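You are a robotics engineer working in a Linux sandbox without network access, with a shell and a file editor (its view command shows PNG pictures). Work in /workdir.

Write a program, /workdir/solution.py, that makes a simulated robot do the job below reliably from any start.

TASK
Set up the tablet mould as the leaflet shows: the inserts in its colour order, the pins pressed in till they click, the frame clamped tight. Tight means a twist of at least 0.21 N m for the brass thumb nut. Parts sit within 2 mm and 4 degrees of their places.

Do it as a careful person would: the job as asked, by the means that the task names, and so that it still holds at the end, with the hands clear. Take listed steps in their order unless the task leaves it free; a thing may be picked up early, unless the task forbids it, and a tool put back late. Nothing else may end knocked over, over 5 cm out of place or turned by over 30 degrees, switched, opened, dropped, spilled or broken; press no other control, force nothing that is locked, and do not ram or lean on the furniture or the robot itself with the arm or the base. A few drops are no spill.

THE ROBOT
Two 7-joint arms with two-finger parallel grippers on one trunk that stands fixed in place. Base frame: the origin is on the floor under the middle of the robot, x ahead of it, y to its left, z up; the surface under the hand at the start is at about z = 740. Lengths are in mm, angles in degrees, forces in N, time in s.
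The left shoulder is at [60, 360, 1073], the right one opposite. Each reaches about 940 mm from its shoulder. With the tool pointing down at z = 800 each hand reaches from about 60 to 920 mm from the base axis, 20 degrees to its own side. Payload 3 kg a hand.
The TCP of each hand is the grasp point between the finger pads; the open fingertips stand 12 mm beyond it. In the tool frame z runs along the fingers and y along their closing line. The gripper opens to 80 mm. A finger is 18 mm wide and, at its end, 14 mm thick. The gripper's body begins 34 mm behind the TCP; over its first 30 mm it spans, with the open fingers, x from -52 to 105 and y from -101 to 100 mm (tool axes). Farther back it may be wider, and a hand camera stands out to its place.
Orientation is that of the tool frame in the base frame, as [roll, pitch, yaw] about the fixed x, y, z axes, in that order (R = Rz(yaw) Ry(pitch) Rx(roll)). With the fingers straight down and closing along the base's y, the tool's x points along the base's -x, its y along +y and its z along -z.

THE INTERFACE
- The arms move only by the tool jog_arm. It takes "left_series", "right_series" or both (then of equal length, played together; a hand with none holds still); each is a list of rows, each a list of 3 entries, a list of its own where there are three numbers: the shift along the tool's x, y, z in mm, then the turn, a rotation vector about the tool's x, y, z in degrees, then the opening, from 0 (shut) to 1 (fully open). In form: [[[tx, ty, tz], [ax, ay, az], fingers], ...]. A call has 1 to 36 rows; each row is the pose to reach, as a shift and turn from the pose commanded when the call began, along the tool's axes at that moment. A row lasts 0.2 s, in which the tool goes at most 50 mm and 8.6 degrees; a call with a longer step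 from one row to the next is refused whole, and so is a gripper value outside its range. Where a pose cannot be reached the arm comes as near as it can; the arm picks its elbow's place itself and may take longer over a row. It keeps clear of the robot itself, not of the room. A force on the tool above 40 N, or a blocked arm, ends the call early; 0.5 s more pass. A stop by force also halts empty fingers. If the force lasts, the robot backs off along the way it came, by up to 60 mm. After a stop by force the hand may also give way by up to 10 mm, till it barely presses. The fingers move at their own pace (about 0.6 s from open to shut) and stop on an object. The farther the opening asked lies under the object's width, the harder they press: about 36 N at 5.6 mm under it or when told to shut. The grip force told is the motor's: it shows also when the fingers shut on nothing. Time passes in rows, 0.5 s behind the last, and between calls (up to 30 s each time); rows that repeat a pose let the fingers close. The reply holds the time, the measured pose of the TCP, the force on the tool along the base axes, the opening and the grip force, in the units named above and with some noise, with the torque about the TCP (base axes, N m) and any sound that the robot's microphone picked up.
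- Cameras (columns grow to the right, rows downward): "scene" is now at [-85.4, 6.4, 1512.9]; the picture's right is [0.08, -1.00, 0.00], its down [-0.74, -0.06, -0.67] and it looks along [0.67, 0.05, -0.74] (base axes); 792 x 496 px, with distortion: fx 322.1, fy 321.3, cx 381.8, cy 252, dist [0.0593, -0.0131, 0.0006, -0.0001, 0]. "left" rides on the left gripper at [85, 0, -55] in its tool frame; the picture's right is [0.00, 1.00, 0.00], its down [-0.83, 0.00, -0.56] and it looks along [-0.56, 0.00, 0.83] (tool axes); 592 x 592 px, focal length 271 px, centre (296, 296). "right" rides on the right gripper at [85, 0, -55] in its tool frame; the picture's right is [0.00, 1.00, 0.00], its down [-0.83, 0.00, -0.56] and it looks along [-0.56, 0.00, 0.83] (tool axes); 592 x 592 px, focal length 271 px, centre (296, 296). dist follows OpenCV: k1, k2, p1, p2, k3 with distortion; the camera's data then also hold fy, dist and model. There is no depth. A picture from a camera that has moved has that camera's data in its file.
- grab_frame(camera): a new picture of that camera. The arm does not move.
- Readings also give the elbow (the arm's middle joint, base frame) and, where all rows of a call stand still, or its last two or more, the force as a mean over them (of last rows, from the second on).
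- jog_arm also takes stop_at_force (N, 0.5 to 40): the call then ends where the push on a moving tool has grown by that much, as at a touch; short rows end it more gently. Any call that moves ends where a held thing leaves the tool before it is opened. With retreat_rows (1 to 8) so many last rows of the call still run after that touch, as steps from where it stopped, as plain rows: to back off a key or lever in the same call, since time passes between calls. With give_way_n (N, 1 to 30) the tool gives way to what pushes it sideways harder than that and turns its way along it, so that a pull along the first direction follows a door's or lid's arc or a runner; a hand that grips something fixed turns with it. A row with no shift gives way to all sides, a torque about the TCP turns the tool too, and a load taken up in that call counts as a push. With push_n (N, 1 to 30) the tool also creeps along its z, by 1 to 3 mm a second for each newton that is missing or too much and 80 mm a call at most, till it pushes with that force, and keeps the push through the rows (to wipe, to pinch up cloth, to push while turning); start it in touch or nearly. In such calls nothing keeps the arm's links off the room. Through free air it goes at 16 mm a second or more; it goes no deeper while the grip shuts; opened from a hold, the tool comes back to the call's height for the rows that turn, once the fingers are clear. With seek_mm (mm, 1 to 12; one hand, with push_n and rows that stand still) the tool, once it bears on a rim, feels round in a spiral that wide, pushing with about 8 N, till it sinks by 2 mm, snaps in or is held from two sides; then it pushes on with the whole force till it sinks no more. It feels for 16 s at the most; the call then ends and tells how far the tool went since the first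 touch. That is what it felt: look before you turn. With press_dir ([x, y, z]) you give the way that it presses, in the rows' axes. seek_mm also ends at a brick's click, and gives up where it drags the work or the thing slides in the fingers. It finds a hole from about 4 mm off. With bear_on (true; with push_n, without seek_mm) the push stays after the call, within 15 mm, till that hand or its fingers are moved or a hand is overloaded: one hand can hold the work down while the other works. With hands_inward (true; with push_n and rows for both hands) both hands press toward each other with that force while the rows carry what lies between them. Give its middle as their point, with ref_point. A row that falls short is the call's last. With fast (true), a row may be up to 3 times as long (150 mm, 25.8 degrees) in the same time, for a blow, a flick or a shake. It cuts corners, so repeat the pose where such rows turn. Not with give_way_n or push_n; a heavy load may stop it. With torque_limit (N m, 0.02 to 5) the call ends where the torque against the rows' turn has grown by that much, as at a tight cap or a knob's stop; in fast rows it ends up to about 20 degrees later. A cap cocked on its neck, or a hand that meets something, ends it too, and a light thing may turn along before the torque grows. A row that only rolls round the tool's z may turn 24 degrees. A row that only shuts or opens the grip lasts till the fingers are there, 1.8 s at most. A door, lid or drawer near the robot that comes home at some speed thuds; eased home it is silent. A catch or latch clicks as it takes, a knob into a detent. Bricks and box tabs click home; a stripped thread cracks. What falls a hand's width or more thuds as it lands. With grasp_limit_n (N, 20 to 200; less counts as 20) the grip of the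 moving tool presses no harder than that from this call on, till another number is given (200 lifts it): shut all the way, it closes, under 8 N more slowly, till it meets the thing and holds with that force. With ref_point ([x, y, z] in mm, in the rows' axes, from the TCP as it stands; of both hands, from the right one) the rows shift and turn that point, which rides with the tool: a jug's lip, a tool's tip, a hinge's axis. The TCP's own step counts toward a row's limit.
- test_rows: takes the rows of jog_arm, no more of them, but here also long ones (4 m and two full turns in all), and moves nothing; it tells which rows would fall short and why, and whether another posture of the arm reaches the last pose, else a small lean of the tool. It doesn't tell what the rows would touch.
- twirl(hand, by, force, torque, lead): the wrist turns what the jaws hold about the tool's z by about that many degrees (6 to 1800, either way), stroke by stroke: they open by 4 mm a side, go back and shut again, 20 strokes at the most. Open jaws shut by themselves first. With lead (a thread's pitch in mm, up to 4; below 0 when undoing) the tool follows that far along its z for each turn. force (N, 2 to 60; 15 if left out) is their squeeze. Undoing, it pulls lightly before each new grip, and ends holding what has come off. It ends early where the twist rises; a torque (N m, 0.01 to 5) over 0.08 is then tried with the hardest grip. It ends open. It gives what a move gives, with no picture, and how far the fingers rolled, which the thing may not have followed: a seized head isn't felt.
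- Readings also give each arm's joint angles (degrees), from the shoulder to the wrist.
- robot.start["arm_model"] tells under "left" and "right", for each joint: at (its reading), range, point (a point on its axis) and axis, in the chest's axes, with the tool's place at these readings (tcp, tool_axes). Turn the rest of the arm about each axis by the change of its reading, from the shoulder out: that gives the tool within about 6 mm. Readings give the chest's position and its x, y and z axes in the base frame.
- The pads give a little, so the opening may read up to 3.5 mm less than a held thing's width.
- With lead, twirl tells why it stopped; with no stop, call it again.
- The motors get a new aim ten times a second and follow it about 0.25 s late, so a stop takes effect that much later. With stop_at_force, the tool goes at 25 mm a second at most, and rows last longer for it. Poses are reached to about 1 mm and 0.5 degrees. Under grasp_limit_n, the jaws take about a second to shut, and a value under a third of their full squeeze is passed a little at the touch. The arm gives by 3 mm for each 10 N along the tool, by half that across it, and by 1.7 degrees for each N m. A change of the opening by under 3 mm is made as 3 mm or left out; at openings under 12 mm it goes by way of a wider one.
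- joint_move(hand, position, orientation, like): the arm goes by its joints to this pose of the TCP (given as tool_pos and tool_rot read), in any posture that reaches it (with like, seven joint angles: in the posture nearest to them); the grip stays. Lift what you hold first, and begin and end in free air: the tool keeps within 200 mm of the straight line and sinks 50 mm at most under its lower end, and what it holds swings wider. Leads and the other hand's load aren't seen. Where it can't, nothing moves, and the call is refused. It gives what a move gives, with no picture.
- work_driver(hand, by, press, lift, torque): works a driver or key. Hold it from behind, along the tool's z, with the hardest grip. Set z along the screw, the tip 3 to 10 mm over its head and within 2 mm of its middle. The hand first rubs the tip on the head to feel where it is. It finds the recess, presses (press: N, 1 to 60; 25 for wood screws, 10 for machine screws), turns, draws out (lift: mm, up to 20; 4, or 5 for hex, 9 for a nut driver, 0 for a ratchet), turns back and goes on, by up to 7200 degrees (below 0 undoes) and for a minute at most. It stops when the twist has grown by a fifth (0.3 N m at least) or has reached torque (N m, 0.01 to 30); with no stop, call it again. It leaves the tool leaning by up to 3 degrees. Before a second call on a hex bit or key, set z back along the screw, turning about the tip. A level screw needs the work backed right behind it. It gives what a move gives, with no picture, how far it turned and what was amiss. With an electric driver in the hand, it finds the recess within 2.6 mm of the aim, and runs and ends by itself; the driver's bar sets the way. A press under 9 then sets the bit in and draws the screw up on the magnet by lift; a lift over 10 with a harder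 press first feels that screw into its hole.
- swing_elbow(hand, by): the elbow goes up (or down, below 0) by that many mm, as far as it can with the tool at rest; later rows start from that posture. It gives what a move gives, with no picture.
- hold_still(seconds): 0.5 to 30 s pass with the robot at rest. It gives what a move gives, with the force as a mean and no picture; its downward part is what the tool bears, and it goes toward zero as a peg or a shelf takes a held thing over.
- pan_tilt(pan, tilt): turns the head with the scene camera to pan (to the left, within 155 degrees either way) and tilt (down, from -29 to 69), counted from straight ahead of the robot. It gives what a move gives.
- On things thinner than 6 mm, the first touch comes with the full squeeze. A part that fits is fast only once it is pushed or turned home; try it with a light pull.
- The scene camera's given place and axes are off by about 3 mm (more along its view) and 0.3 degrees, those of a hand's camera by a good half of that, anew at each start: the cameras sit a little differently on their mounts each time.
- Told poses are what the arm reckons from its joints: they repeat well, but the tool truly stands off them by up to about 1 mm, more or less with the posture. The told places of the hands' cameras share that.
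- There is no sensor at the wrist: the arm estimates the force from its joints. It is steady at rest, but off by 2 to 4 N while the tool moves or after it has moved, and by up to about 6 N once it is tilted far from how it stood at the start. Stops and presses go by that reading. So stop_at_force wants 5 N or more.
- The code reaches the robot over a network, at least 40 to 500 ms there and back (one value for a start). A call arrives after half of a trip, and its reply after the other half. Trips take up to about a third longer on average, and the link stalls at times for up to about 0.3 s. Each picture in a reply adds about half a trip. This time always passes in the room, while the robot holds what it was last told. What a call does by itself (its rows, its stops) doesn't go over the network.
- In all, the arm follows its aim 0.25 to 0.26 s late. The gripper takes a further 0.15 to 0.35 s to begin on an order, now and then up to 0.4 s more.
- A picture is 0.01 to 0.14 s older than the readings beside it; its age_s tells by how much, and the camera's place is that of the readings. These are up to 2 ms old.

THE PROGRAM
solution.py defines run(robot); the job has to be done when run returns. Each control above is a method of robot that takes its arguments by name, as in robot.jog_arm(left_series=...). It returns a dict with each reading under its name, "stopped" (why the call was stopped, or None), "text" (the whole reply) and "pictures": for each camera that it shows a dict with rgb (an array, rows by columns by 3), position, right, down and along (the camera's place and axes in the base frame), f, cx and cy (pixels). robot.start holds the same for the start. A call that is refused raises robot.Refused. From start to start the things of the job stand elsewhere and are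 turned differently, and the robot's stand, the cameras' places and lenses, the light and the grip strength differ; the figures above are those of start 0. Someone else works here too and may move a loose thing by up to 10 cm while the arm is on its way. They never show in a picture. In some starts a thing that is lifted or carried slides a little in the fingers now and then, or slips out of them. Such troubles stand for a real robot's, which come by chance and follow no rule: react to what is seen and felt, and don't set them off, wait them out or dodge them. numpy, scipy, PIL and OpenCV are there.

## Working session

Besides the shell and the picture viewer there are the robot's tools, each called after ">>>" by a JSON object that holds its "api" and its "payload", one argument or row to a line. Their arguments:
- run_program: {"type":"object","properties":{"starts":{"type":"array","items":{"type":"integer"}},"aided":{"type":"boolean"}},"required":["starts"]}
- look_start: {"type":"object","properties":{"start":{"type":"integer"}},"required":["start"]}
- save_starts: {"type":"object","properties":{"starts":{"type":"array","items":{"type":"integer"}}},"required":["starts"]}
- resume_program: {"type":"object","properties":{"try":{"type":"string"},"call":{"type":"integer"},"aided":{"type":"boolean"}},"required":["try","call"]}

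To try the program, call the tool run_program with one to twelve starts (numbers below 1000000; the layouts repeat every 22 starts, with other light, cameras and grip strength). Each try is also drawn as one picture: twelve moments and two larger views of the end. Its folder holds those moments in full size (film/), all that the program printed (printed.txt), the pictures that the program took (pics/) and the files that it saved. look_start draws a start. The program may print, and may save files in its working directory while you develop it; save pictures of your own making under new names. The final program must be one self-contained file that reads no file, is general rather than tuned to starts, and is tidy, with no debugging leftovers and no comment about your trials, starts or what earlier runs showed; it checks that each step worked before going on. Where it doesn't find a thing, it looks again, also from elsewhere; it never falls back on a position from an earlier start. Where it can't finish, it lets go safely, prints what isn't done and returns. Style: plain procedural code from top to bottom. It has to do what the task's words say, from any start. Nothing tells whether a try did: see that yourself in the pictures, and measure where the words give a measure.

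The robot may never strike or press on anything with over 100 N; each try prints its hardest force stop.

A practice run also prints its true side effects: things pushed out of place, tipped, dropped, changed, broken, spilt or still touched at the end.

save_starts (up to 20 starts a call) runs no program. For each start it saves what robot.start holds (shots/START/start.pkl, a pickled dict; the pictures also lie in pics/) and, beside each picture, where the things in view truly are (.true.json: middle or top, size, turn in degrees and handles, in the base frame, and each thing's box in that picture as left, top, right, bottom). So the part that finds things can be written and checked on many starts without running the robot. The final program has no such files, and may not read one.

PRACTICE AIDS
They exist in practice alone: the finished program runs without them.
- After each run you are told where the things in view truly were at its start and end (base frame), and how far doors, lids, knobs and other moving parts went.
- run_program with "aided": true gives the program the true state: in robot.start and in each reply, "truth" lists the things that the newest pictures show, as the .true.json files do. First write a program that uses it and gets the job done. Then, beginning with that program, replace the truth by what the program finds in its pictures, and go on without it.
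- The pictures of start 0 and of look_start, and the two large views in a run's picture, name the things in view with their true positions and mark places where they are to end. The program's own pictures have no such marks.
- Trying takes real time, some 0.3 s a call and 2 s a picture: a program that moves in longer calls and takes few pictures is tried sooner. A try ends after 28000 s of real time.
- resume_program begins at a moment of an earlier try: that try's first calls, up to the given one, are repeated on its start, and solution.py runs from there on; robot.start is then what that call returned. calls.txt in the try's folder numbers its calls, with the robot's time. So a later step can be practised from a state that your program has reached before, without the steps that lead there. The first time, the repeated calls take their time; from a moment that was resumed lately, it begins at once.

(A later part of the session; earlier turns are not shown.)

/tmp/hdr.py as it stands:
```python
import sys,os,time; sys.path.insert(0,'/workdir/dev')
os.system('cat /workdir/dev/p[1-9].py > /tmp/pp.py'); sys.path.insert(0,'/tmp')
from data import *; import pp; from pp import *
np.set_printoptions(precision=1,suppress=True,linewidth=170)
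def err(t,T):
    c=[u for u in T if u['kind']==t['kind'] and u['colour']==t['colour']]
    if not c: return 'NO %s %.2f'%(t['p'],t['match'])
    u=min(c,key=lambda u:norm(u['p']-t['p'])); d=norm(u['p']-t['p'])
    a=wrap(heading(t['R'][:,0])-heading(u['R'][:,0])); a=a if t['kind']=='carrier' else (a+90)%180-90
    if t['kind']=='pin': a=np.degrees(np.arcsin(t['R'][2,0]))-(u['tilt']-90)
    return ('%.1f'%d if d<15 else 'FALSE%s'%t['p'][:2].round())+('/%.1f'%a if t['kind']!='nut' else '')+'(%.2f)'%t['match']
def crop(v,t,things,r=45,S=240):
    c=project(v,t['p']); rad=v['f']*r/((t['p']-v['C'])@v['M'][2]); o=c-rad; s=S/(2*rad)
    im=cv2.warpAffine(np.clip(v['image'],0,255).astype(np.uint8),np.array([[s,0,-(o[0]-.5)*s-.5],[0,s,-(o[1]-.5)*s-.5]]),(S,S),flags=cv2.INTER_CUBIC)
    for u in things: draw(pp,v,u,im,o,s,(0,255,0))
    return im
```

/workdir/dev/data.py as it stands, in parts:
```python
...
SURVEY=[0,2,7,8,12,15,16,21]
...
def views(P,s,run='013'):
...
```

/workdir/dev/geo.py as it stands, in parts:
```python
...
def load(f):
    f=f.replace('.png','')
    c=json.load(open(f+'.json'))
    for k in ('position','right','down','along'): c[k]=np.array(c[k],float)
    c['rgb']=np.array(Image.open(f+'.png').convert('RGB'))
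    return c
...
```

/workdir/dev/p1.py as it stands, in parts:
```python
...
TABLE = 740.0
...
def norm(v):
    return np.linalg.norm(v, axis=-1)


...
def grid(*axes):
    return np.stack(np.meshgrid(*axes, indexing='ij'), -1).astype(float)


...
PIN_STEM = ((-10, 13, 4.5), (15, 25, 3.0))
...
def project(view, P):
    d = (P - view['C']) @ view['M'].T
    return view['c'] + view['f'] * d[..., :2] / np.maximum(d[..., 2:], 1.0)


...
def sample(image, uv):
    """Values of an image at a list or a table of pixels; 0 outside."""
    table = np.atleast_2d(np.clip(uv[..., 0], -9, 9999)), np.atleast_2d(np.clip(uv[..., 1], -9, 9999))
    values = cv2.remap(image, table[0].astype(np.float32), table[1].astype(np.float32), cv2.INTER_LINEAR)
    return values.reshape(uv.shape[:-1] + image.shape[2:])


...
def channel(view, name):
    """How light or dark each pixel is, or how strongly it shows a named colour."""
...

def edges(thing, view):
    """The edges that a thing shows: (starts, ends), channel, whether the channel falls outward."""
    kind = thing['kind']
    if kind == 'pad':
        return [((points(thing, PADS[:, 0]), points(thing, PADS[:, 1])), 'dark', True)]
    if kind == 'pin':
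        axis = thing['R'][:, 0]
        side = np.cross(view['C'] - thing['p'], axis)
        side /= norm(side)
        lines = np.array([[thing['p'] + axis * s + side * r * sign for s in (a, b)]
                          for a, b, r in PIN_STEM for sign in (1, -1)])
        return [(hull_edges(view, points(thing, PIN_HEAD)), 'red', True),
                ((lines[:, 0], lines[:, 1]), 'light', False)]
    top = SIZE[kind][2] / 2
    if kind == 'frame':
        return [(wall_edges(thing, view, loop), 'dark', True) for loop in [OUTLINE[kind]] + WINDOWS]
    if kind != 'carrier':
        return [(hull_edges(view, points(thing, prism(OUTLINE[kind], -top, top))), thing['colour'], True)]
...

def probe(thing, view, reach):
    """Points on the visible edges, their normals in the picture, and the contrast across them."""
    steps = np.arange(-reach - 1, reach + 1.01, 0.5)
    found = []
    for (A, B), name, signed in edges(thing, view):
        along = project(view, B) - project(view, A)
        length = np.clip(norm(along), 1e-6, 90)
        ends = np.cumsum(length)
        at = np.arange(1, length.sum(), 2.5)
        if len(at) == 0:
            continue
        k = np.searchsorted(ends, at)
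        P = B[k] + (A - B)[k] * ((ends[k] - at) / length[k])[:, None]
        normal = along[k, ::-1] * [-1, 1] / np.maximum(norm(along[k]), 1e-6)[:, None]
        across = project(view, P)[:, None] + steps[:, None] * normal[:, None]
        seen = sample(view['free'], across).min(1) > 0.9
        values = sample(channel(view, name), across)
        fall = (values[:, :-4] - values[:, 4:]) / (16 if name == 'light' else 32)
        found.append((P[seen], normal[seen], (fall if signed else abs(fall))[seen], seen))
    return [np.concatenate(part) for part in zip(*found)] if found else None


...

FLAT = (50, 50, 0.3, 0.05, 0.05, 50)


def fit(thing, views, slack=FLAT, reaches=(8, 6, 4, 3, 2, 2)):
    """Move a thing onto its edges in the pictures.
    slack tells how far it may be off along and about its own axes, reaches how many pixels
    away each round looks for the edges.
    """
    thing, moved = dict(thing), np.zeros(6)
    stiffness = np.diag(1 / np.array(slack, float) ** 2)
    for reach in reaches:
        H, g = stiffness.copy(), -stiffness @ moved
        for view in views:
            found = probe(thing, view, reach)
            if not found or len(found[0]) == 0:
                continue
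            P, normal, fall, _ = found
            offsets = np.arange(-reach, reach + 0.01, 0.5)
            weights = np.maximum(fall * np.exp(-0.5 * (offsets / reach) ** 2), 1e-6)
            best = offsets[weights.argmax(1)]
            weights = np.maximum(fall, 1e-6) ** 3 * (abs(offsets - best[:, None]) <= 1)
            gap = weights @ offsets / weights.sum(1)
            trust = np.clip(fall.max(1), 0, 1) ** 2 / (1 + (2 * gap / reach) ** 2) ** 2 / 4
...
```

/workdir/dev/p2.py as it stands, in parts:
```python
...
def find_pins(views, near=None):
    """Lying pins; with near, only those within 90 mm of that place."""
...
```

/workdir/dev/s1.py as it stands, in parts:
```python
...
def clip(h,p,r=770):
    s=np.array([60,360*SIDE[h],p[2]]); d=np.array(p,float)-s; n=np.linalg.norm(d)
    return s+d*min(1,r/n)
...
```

View /workdir/a.png

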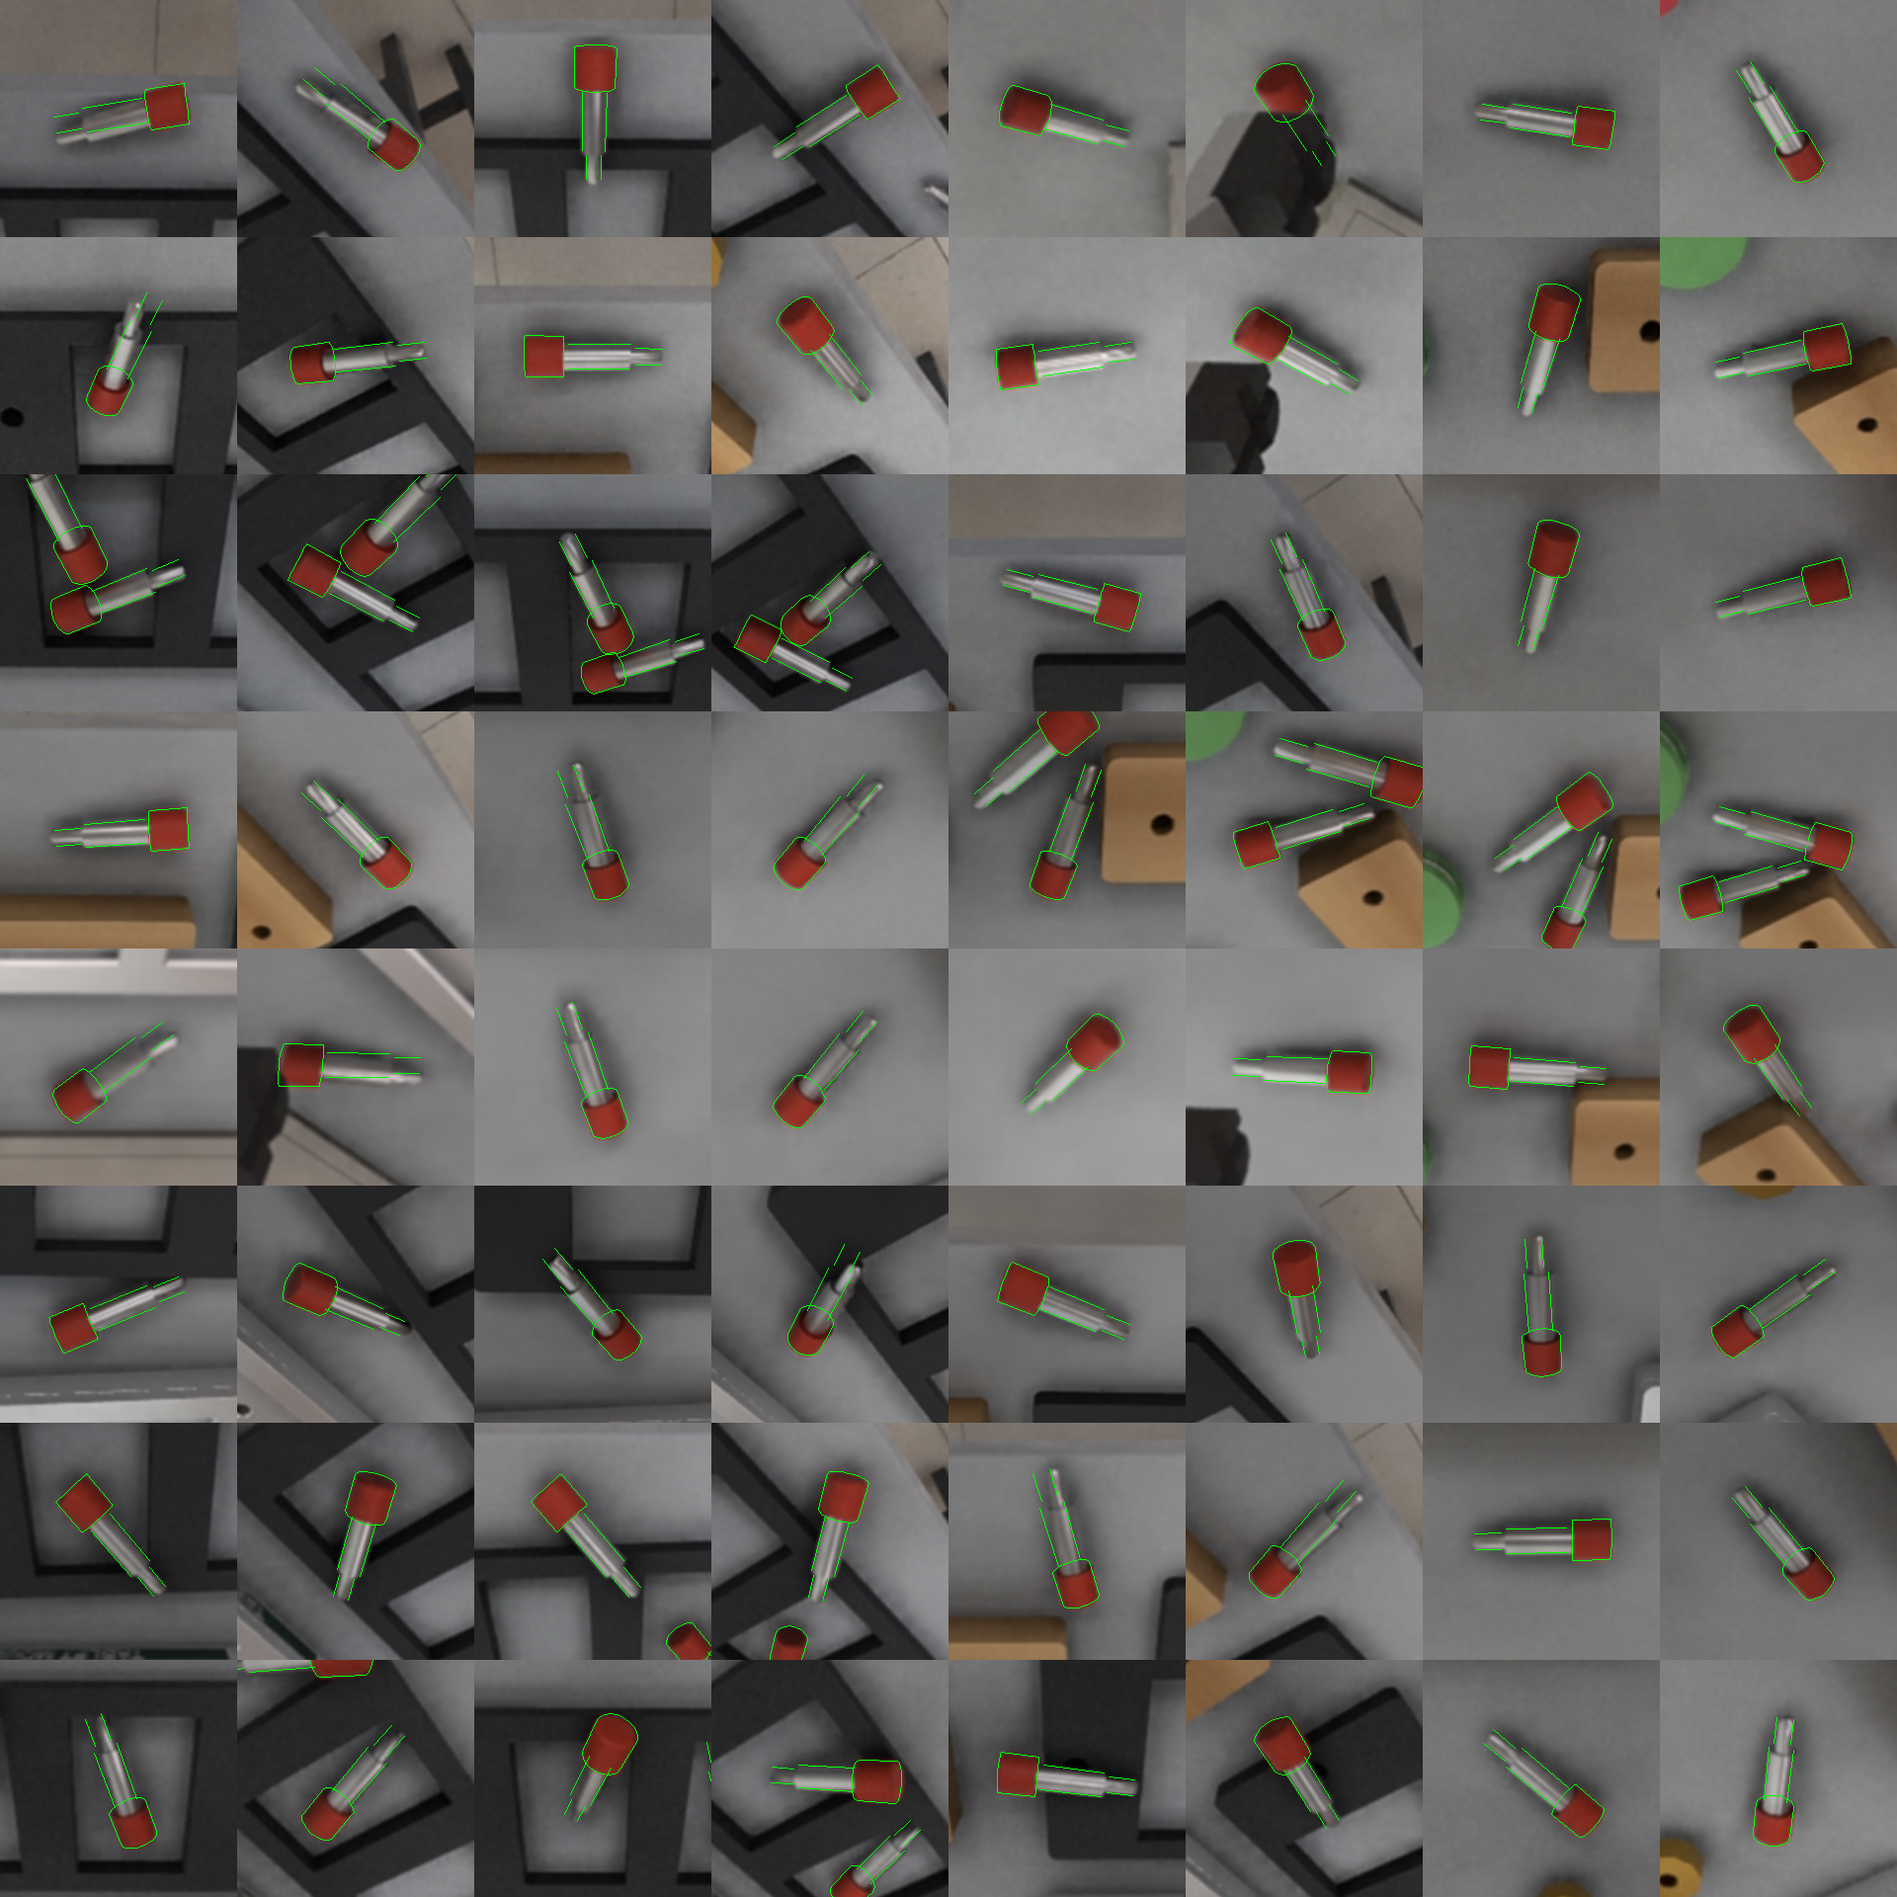

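```bash
cd /workdir; python3 - <<'E'
s=open('dev/p1.py').read()
s=s.replace("""        axis = thing['R'][:, 0]
        side = np.cross(view['C'] - thing['p'], axis)
        side /= norm(side)
""","""        axis, side = pin_axes(thing, view)
""")
s=s.replace('''def edges(thing, view):''','''def pin_axes(pin, view):
    side = np.cross(view['C'] - pin['p'], pin['R'][:, 0])
    return pin['R'][:, 0], side / norm(side)


def stem_slant(pin, view):
    """The angle between a pin's axis and the streaks of light on its stem, and how clear they are."""
    axis, side = pin_axes(pin, view)
    slant, clear = 0.0, 1.0
    for start, end, radius in PIN_STEM:
        at = grid(np.arange(start, end, 0.5), np.arange(-radius - 1, radius + 1.1, 0.5))
        uv = project(view, pin['p'] + at @ np.array([axis, side]))
        along, across = np.gradient(sample(channel(view, 'light'), uv))
        seen = (sample(view['free'], uv) > 0.9) & (sample(channel(view, 'red'), uv) < 8)
        weight = seen * across / (np.hypot(along, across) + 4) * (abs(along) < 0.6 * abs(across) + 1)
        slant, clear = slant - (weight * along).sum(), clear + (weight * across).sum()
    return np.degrees(slant / clear), clear


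def edges(thing, view):''')
s=s.replace("""def probe(thing, view, reach):""","def probe(thing, view, reach, rough=True):")
s=s.replace("""    for (A, B), name, signed in edges(thing, view):
        along = project""","""    for (A, B), name, signed in edges(thing, view):
        if not (signed or rough):
            continue
        along = project""")
s=s.replace("""            found = probe(thing, view, reach)
            if not found or""","""            if thing['kind'] == 'pin':
                slant, clear = stem_slant(thing, view)
                J = np.append(np.zeros(3), np.cross(*pin_axes(thing, view)) @ thing['R'])
                H += np.outer(J, J) * clear / K
                g += J * slant * clear / K
            found = probe(thing, view, reach, rough=thing['kind'] != 'pin')
            if not found or""")
s=s.replace("FLAT = (","K=1000\nFLAT = (")
open('dev/p1.py','w').write(s)
E
cat > /tmp/y.py <<'E'
exec(open('/tmp/hdr.py').read())
C=[]
for s in SURVEY:
    vs=views(pp,s); pv=[v for v in vs if v['tag']=='pin']
    pins=sorted([t for t in vs[1]['truth']+vs[2]['truth'] if t['kind']=='pin'],key=lambda t:-t['p'][1]); pins=[p for i,p in enumerate(pins) if not any(norm(p['p']-q['p'])<1 for q in pins[:i])]
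    C+=[(p,pv[2*k:2*k+2]) for k,p in enumerate(pins)]
for K in (1e9,10000,3000,1000,200):
    pp.K=K; E=[]
    for p,w in C:
        f=find_pins(w,p['p']); b=min(f,key=lambda t:norm(t['p']-p['p'])); b=fit(b,w,(5,5,5,1,10,10),(3,2,2,2))
        E.append([*(b['p']-p['p']),np.degrees(np.arcsin(b['R'][2,0]))-(p['tilt']-90),b['match']])
    E=np.array(E); print(K,E.mean(0).round(2).tolist(),E.std(0).round(2).tolist(),abs(E).max(0),E[:,4].min())
print([round(float(stem_slant(b,v)[1])) for v in w])
E
python3 /tmp/y.py
```

```text
1000000000.0 [0.09, -0.09, 0.96, 1.05, 0.82] [0.86, 0.7, 1.33, 2.68, 0.06] [2.4 2.4 2.9 6.  0.9] 0.6845835447311401
10000 [0.03, -0.1, 0.84, 0.72, 0.83] [0.87, 0.55, 0.92, 1.75, 0.07] [2.3 1.4 2.4 4.1 0.9] 0.6974787712097168
3000 [0.01, -0.08, 0.84, 0.76, 0.83] [0.85, 0.51, 0.93, 2.08, 0.07] [2.2 1.2 2.7 5.5 0.9] 0.69772869348526
1000 [-0.0, -0.09, 0.86, 0.86, 0.82] [0.85, 0.52, 1.14, 3.46, 0.07] [ 2.2  1.2  4.  15.2  0.9] 0.697725236415863
200 [-0.15, -0.09, 1.06, 1.44, 0.82] [1.08, 0.57, 1.58, 4.76, 0.07] [ 3.   1.2  6.3 20.9  0.9] 0.6974552273750305
[8937, 9112]
```

```bash
cd /workdir; sed -i 's#clear / K#clear / 8000#; /^K=1000/d' dev/p1.py; cat > /tmp/y.py <<'E'
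exec(open('/tmp/hdr.py').read())
ims=[]
for s in (2,7,12,15):
    vs=views(pp,s)[:3]; row=[]
    P=grid(np.arange(1150,350,-2.4),np.arange(700,-600,-2.4),[TABLE])[:,:,0]
    for v in vs:
        uv=project(v,P); I=sample(cv2.GaussianBlur(v['image'],(0,0),1.5),uv); w=(I[...,0]-I[...,2])/(I[...,0]+I[...,2]+1); g=(I[...,1]*2-I[...,0]-I[...,2])/(I.sum(2)+1)
        im=np.clip(np.stack([128+w*1500,128+g*1500,I.mean(2)*0+128-w*1500],-1),0,255)*(sample(v['free'],uv)>0.9)[...,None]
        row.append(im.astype(np.uint8))
    ims.append(np.hstack(row))
Image.fromarray(np.vstack(ims)).save('a.png')
E
python3 /tmp/y.py
```

```text
(no output)
```

View /workdir/a.png

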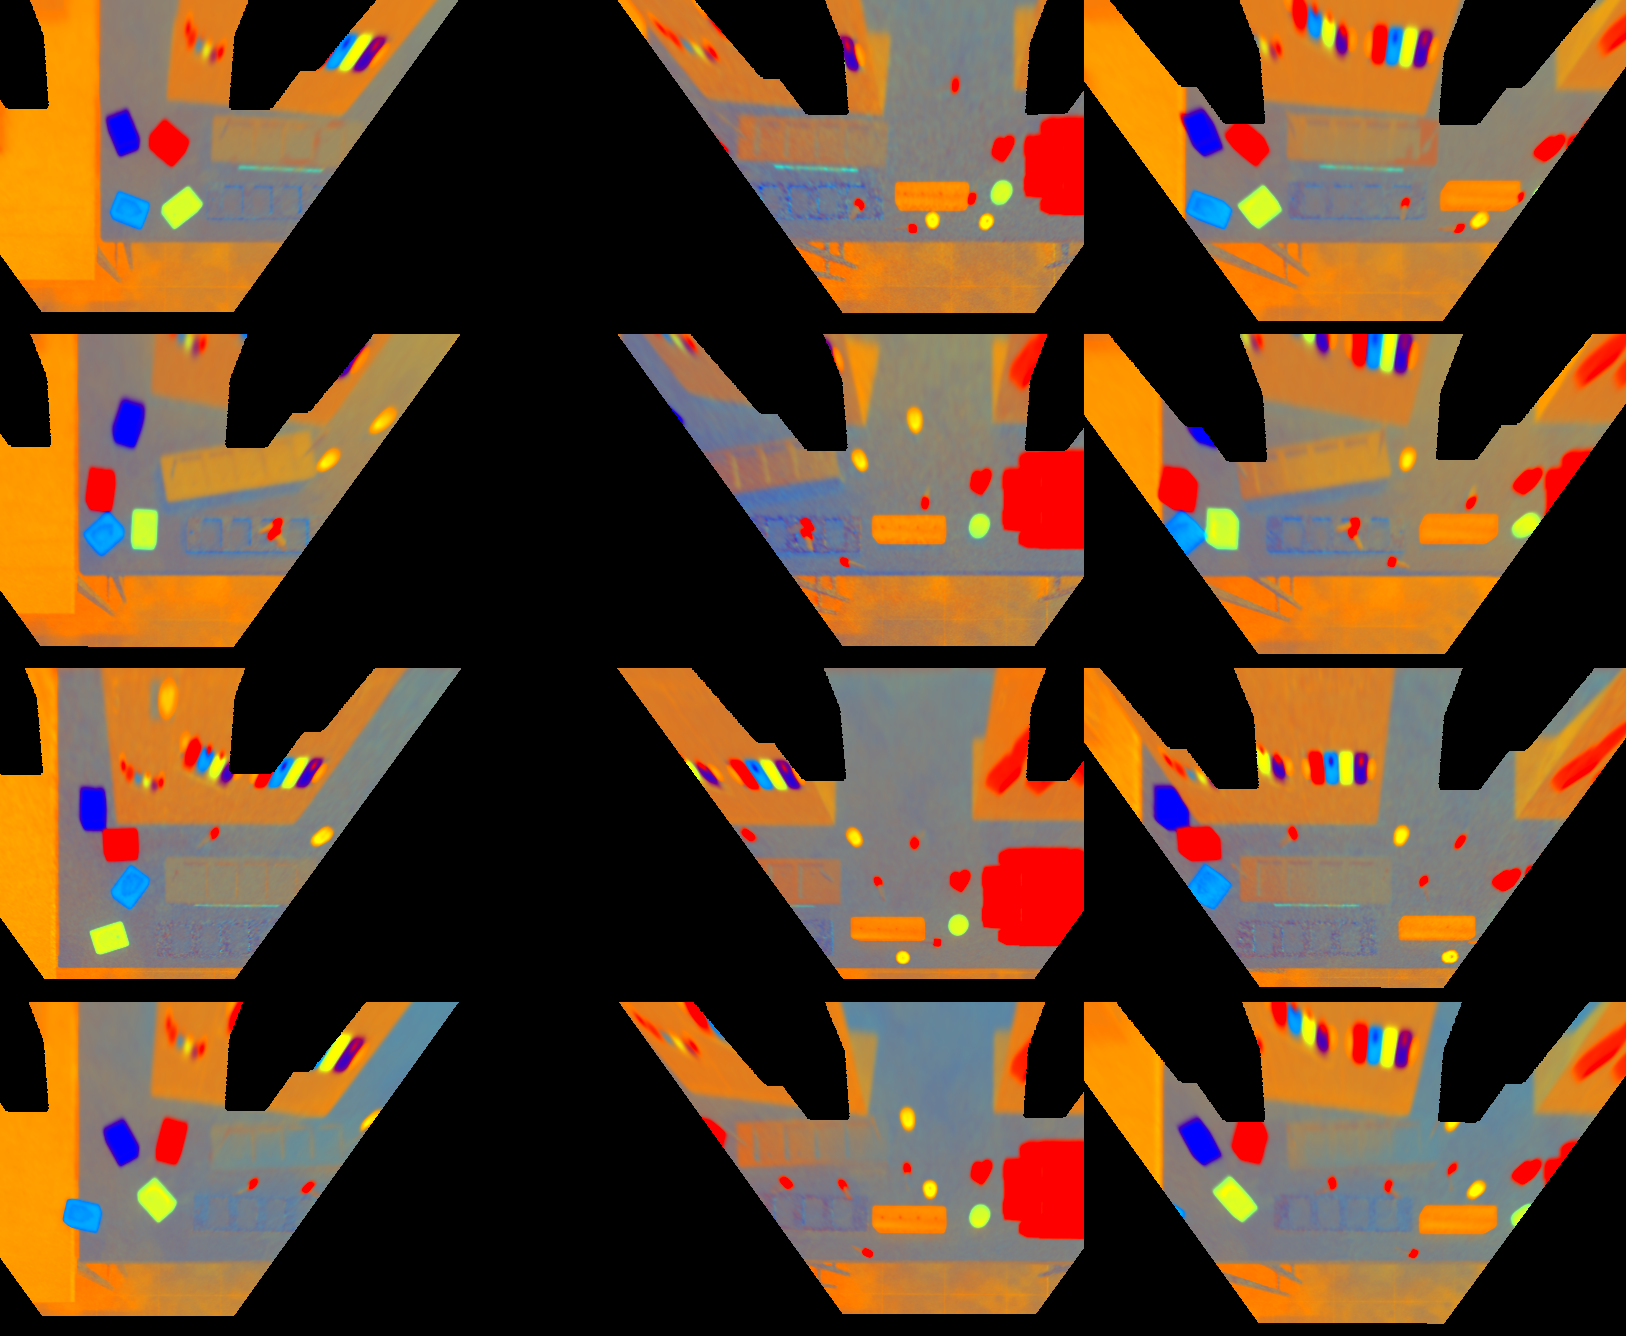

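```bash
cd /workdir; cut -c1-420 runs/012_start0/printed.txt | head -12; grep nu all.txt | awk '{print $6,$9}' | sort | uniq -c; grep 'mould i\|mould ins\|mould  ' all.txt | awk '{print $(NF-3),$NF}' | sort | uniq -c; grep 'core' all.txt | awk '{print $5,$8}' | sort | uniq -c | tr '\n' ';'; python3 - <<'E'
import pickle,numpy as np
for s in range(0,26,5):
    st=pickle.load(open(f'shots/{s}/start.pkl','rb')); print(st['chest position'],st['chest axes'][0], st['arm_model']['left'].keys() if isinstance(st['arm_model']['left'],dict) else '')
print(st['arm_model']['right'])
E
```

```text
grip l [674.2   7.1 785.4] F [1.2, 0.1, 2.1] T [-0.09, 0.27, 0.06] w 27.7 0.0  t 289.6 
press l [694.  -95.  810.3] F [-3.3, 3.6, 23.6] T [0.18, 0.27, 0.05] w 0.0 28.2  t 298.3 {'heard': 'snap'}
    pin pins [772.0, 772.0, 772.0] frame [([674.0, 7.0, 777.0], 0)] nuts [([755.0, -269.0, 748.0], 48.0), ([780.0, -98.0, 748.0], 117.0)] car [([674.0, 7.0, 767.0], -90.0)]
grip r [ 755.2 -269.1  757.1] F [-0.7, -1.3, 1.4] T [0.15, 0.01, -0.07] w 27.2 35.7  t 309.5 
press r [ 673.  -144.2  805.9] F [-3.2, -1.7, 0.1] T [0.09, 0.11, -0.06] w 27.2 36.2 stopped in row 5 (right hand): it sank and bears again, or is held from two sides; the commanded pose is now t t 318.2 {'the right tool went since the first touch': [-1.3, -0.2, -0.2]}
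twirl {'lead': 1.25, 'torque': 0.07} 243s r [ 672.8 -144.1  803.7] F [-0.5, -0.6, 1.2] T [0.03, 0.02, -0.17] w 42.4 0.1  t 396.5 {'fingers rolled': 532.0, 'strokes': 10}
     pins [772.0, 772.0, 772.0] frame [([674.0, 6.0, 777.0], 0)] nuts [([673.0, -144.0, 796.0], -117.0), ([780.0, -98.0, 748.0], 117.0)] car [([673.0, 7.0, 767.0], -90.0)]
grip r [780.4 -98.3 755.7] F [-1.1, -0.8, 1.3] T [0.04, 0.02, -0.06] w 27.4 36.6  t 404.8 
press r [673.9 158.4 806.2] F [-1.2, -5.7, 1.8] T [0.23, 0.11, -0.17] w 26.2 36.4  t 424.2 {'right hand out of reach, approached as far as the arm can': "row 2, 3, 4, 5 (row 2: the arm would meet the robot's body; short by 0.0 mm and 0.0 degrees)"}
twirl {'lead': 1.25, 'torque': 0.07} 50s r [673.5 158.5 806.3] F [1.2, -2.2, 0.1] T [0.23, 0.18, -0.03] w 41.4 0.0 the arm was blocked (forearm on the other arm); the commanded pose is now the measured one t 442.3 {'fingers rolled': 16.0, 'strokes': 2}
     pins [772.0, 772.0, 772.0] frame [([673.0, 7.0, 777.0], 0)] nuts [([673.0, -144.0, 796.0], -117.0), ([673.0, 158.0, 797.0], 145.0)] car [([673.0, 7.0, 767.0], -90.0)]
     52 748 0
    104 749 0
     91 746 84;      1 750 96;      1 751 97;      3 751 98;      1 752 102;      1 752 68;      1 753 103;      3 754 106;      1 755 86;      1 755 90;[-0.1, 0.1, 1073.0] [1.0, -0.0002, 0.0] dict_keys(['at', 'range', 'point', 'axis', 'slides', 'tcp', 'tool_axes'])
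[-0.2, -0.1, 1073.1] [1.0, 0.0, 0.0] dict_keys(['at', 'range', 'point', 'axis', 'slides', 'tcp', 'tool_axes'])
[-0.0, -0.0, 1073.0] [1.0, -0.0002, 0.0] dict_keys(['at', 'range', 'point', 'axis', 'slides', 'tcp', 'tool_axes'])
[-0.1, -0.2, 1073.0] [1.0, 0.0, 0.0] dict_keys(['at', 'range', 'point', 'axis', 'slides', 'tcp', 'tool_axes'])
[0.2, 0.1, 1073.1] [1.0, -0.0002, 0.0] dict_keys(['at', 'range', 'point', 'axis', 'slides', 'tcp', 'tool_axes'])
[-0.0, -0.1, 1072.9] [1.0, -0.0002, 0.0] dict_keys(['at', 'range', 'point', 'axis', 'slides', 'tcp', 'tool_axes'])
{'at': [10.47, -3.36, 4.84, 133.34, 0.4, 50.04, 15.08], 'range': [[-164.0, 164.0], [-99.0, 99.0], [-164.0, 164.0], [6.0, 174.0], [-164.0, 164.0], [-33.0, 179.0], [-209.0, 119.0]], 'point': [[60.0, -360.0, 0.0], [60.0, -360.0, 0.0], [41.8, -363.4, 315.5], [121.2, -341.6, 320.3], [456.4, -250.9, 136.7], [456.4, -250.9, 136.7], [541.3, -228.0, 29.7]], 'axis': [[0.0, 0.0, 1.0], [-0.1818, 0.9833, 0.0], [-0.0576, -0.0107, 0.9983], [-0.2639, 0.9645, -0.0049], [0.7398, 0.1991, -0.6426], [-0.2595, 0.9657, 0.0004], [-0.0005, 0.0003, -1.0]], 'slides': [False, False, False, False, False, False, False], 'tcp': [541.3, -228.0, -70.3], 'tool_axes': [[-1.0, 0.0006, 0.0005], [0.0006, 1.0, 0.0003], [-0.0005, 0.0003, -1.0]]}
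```

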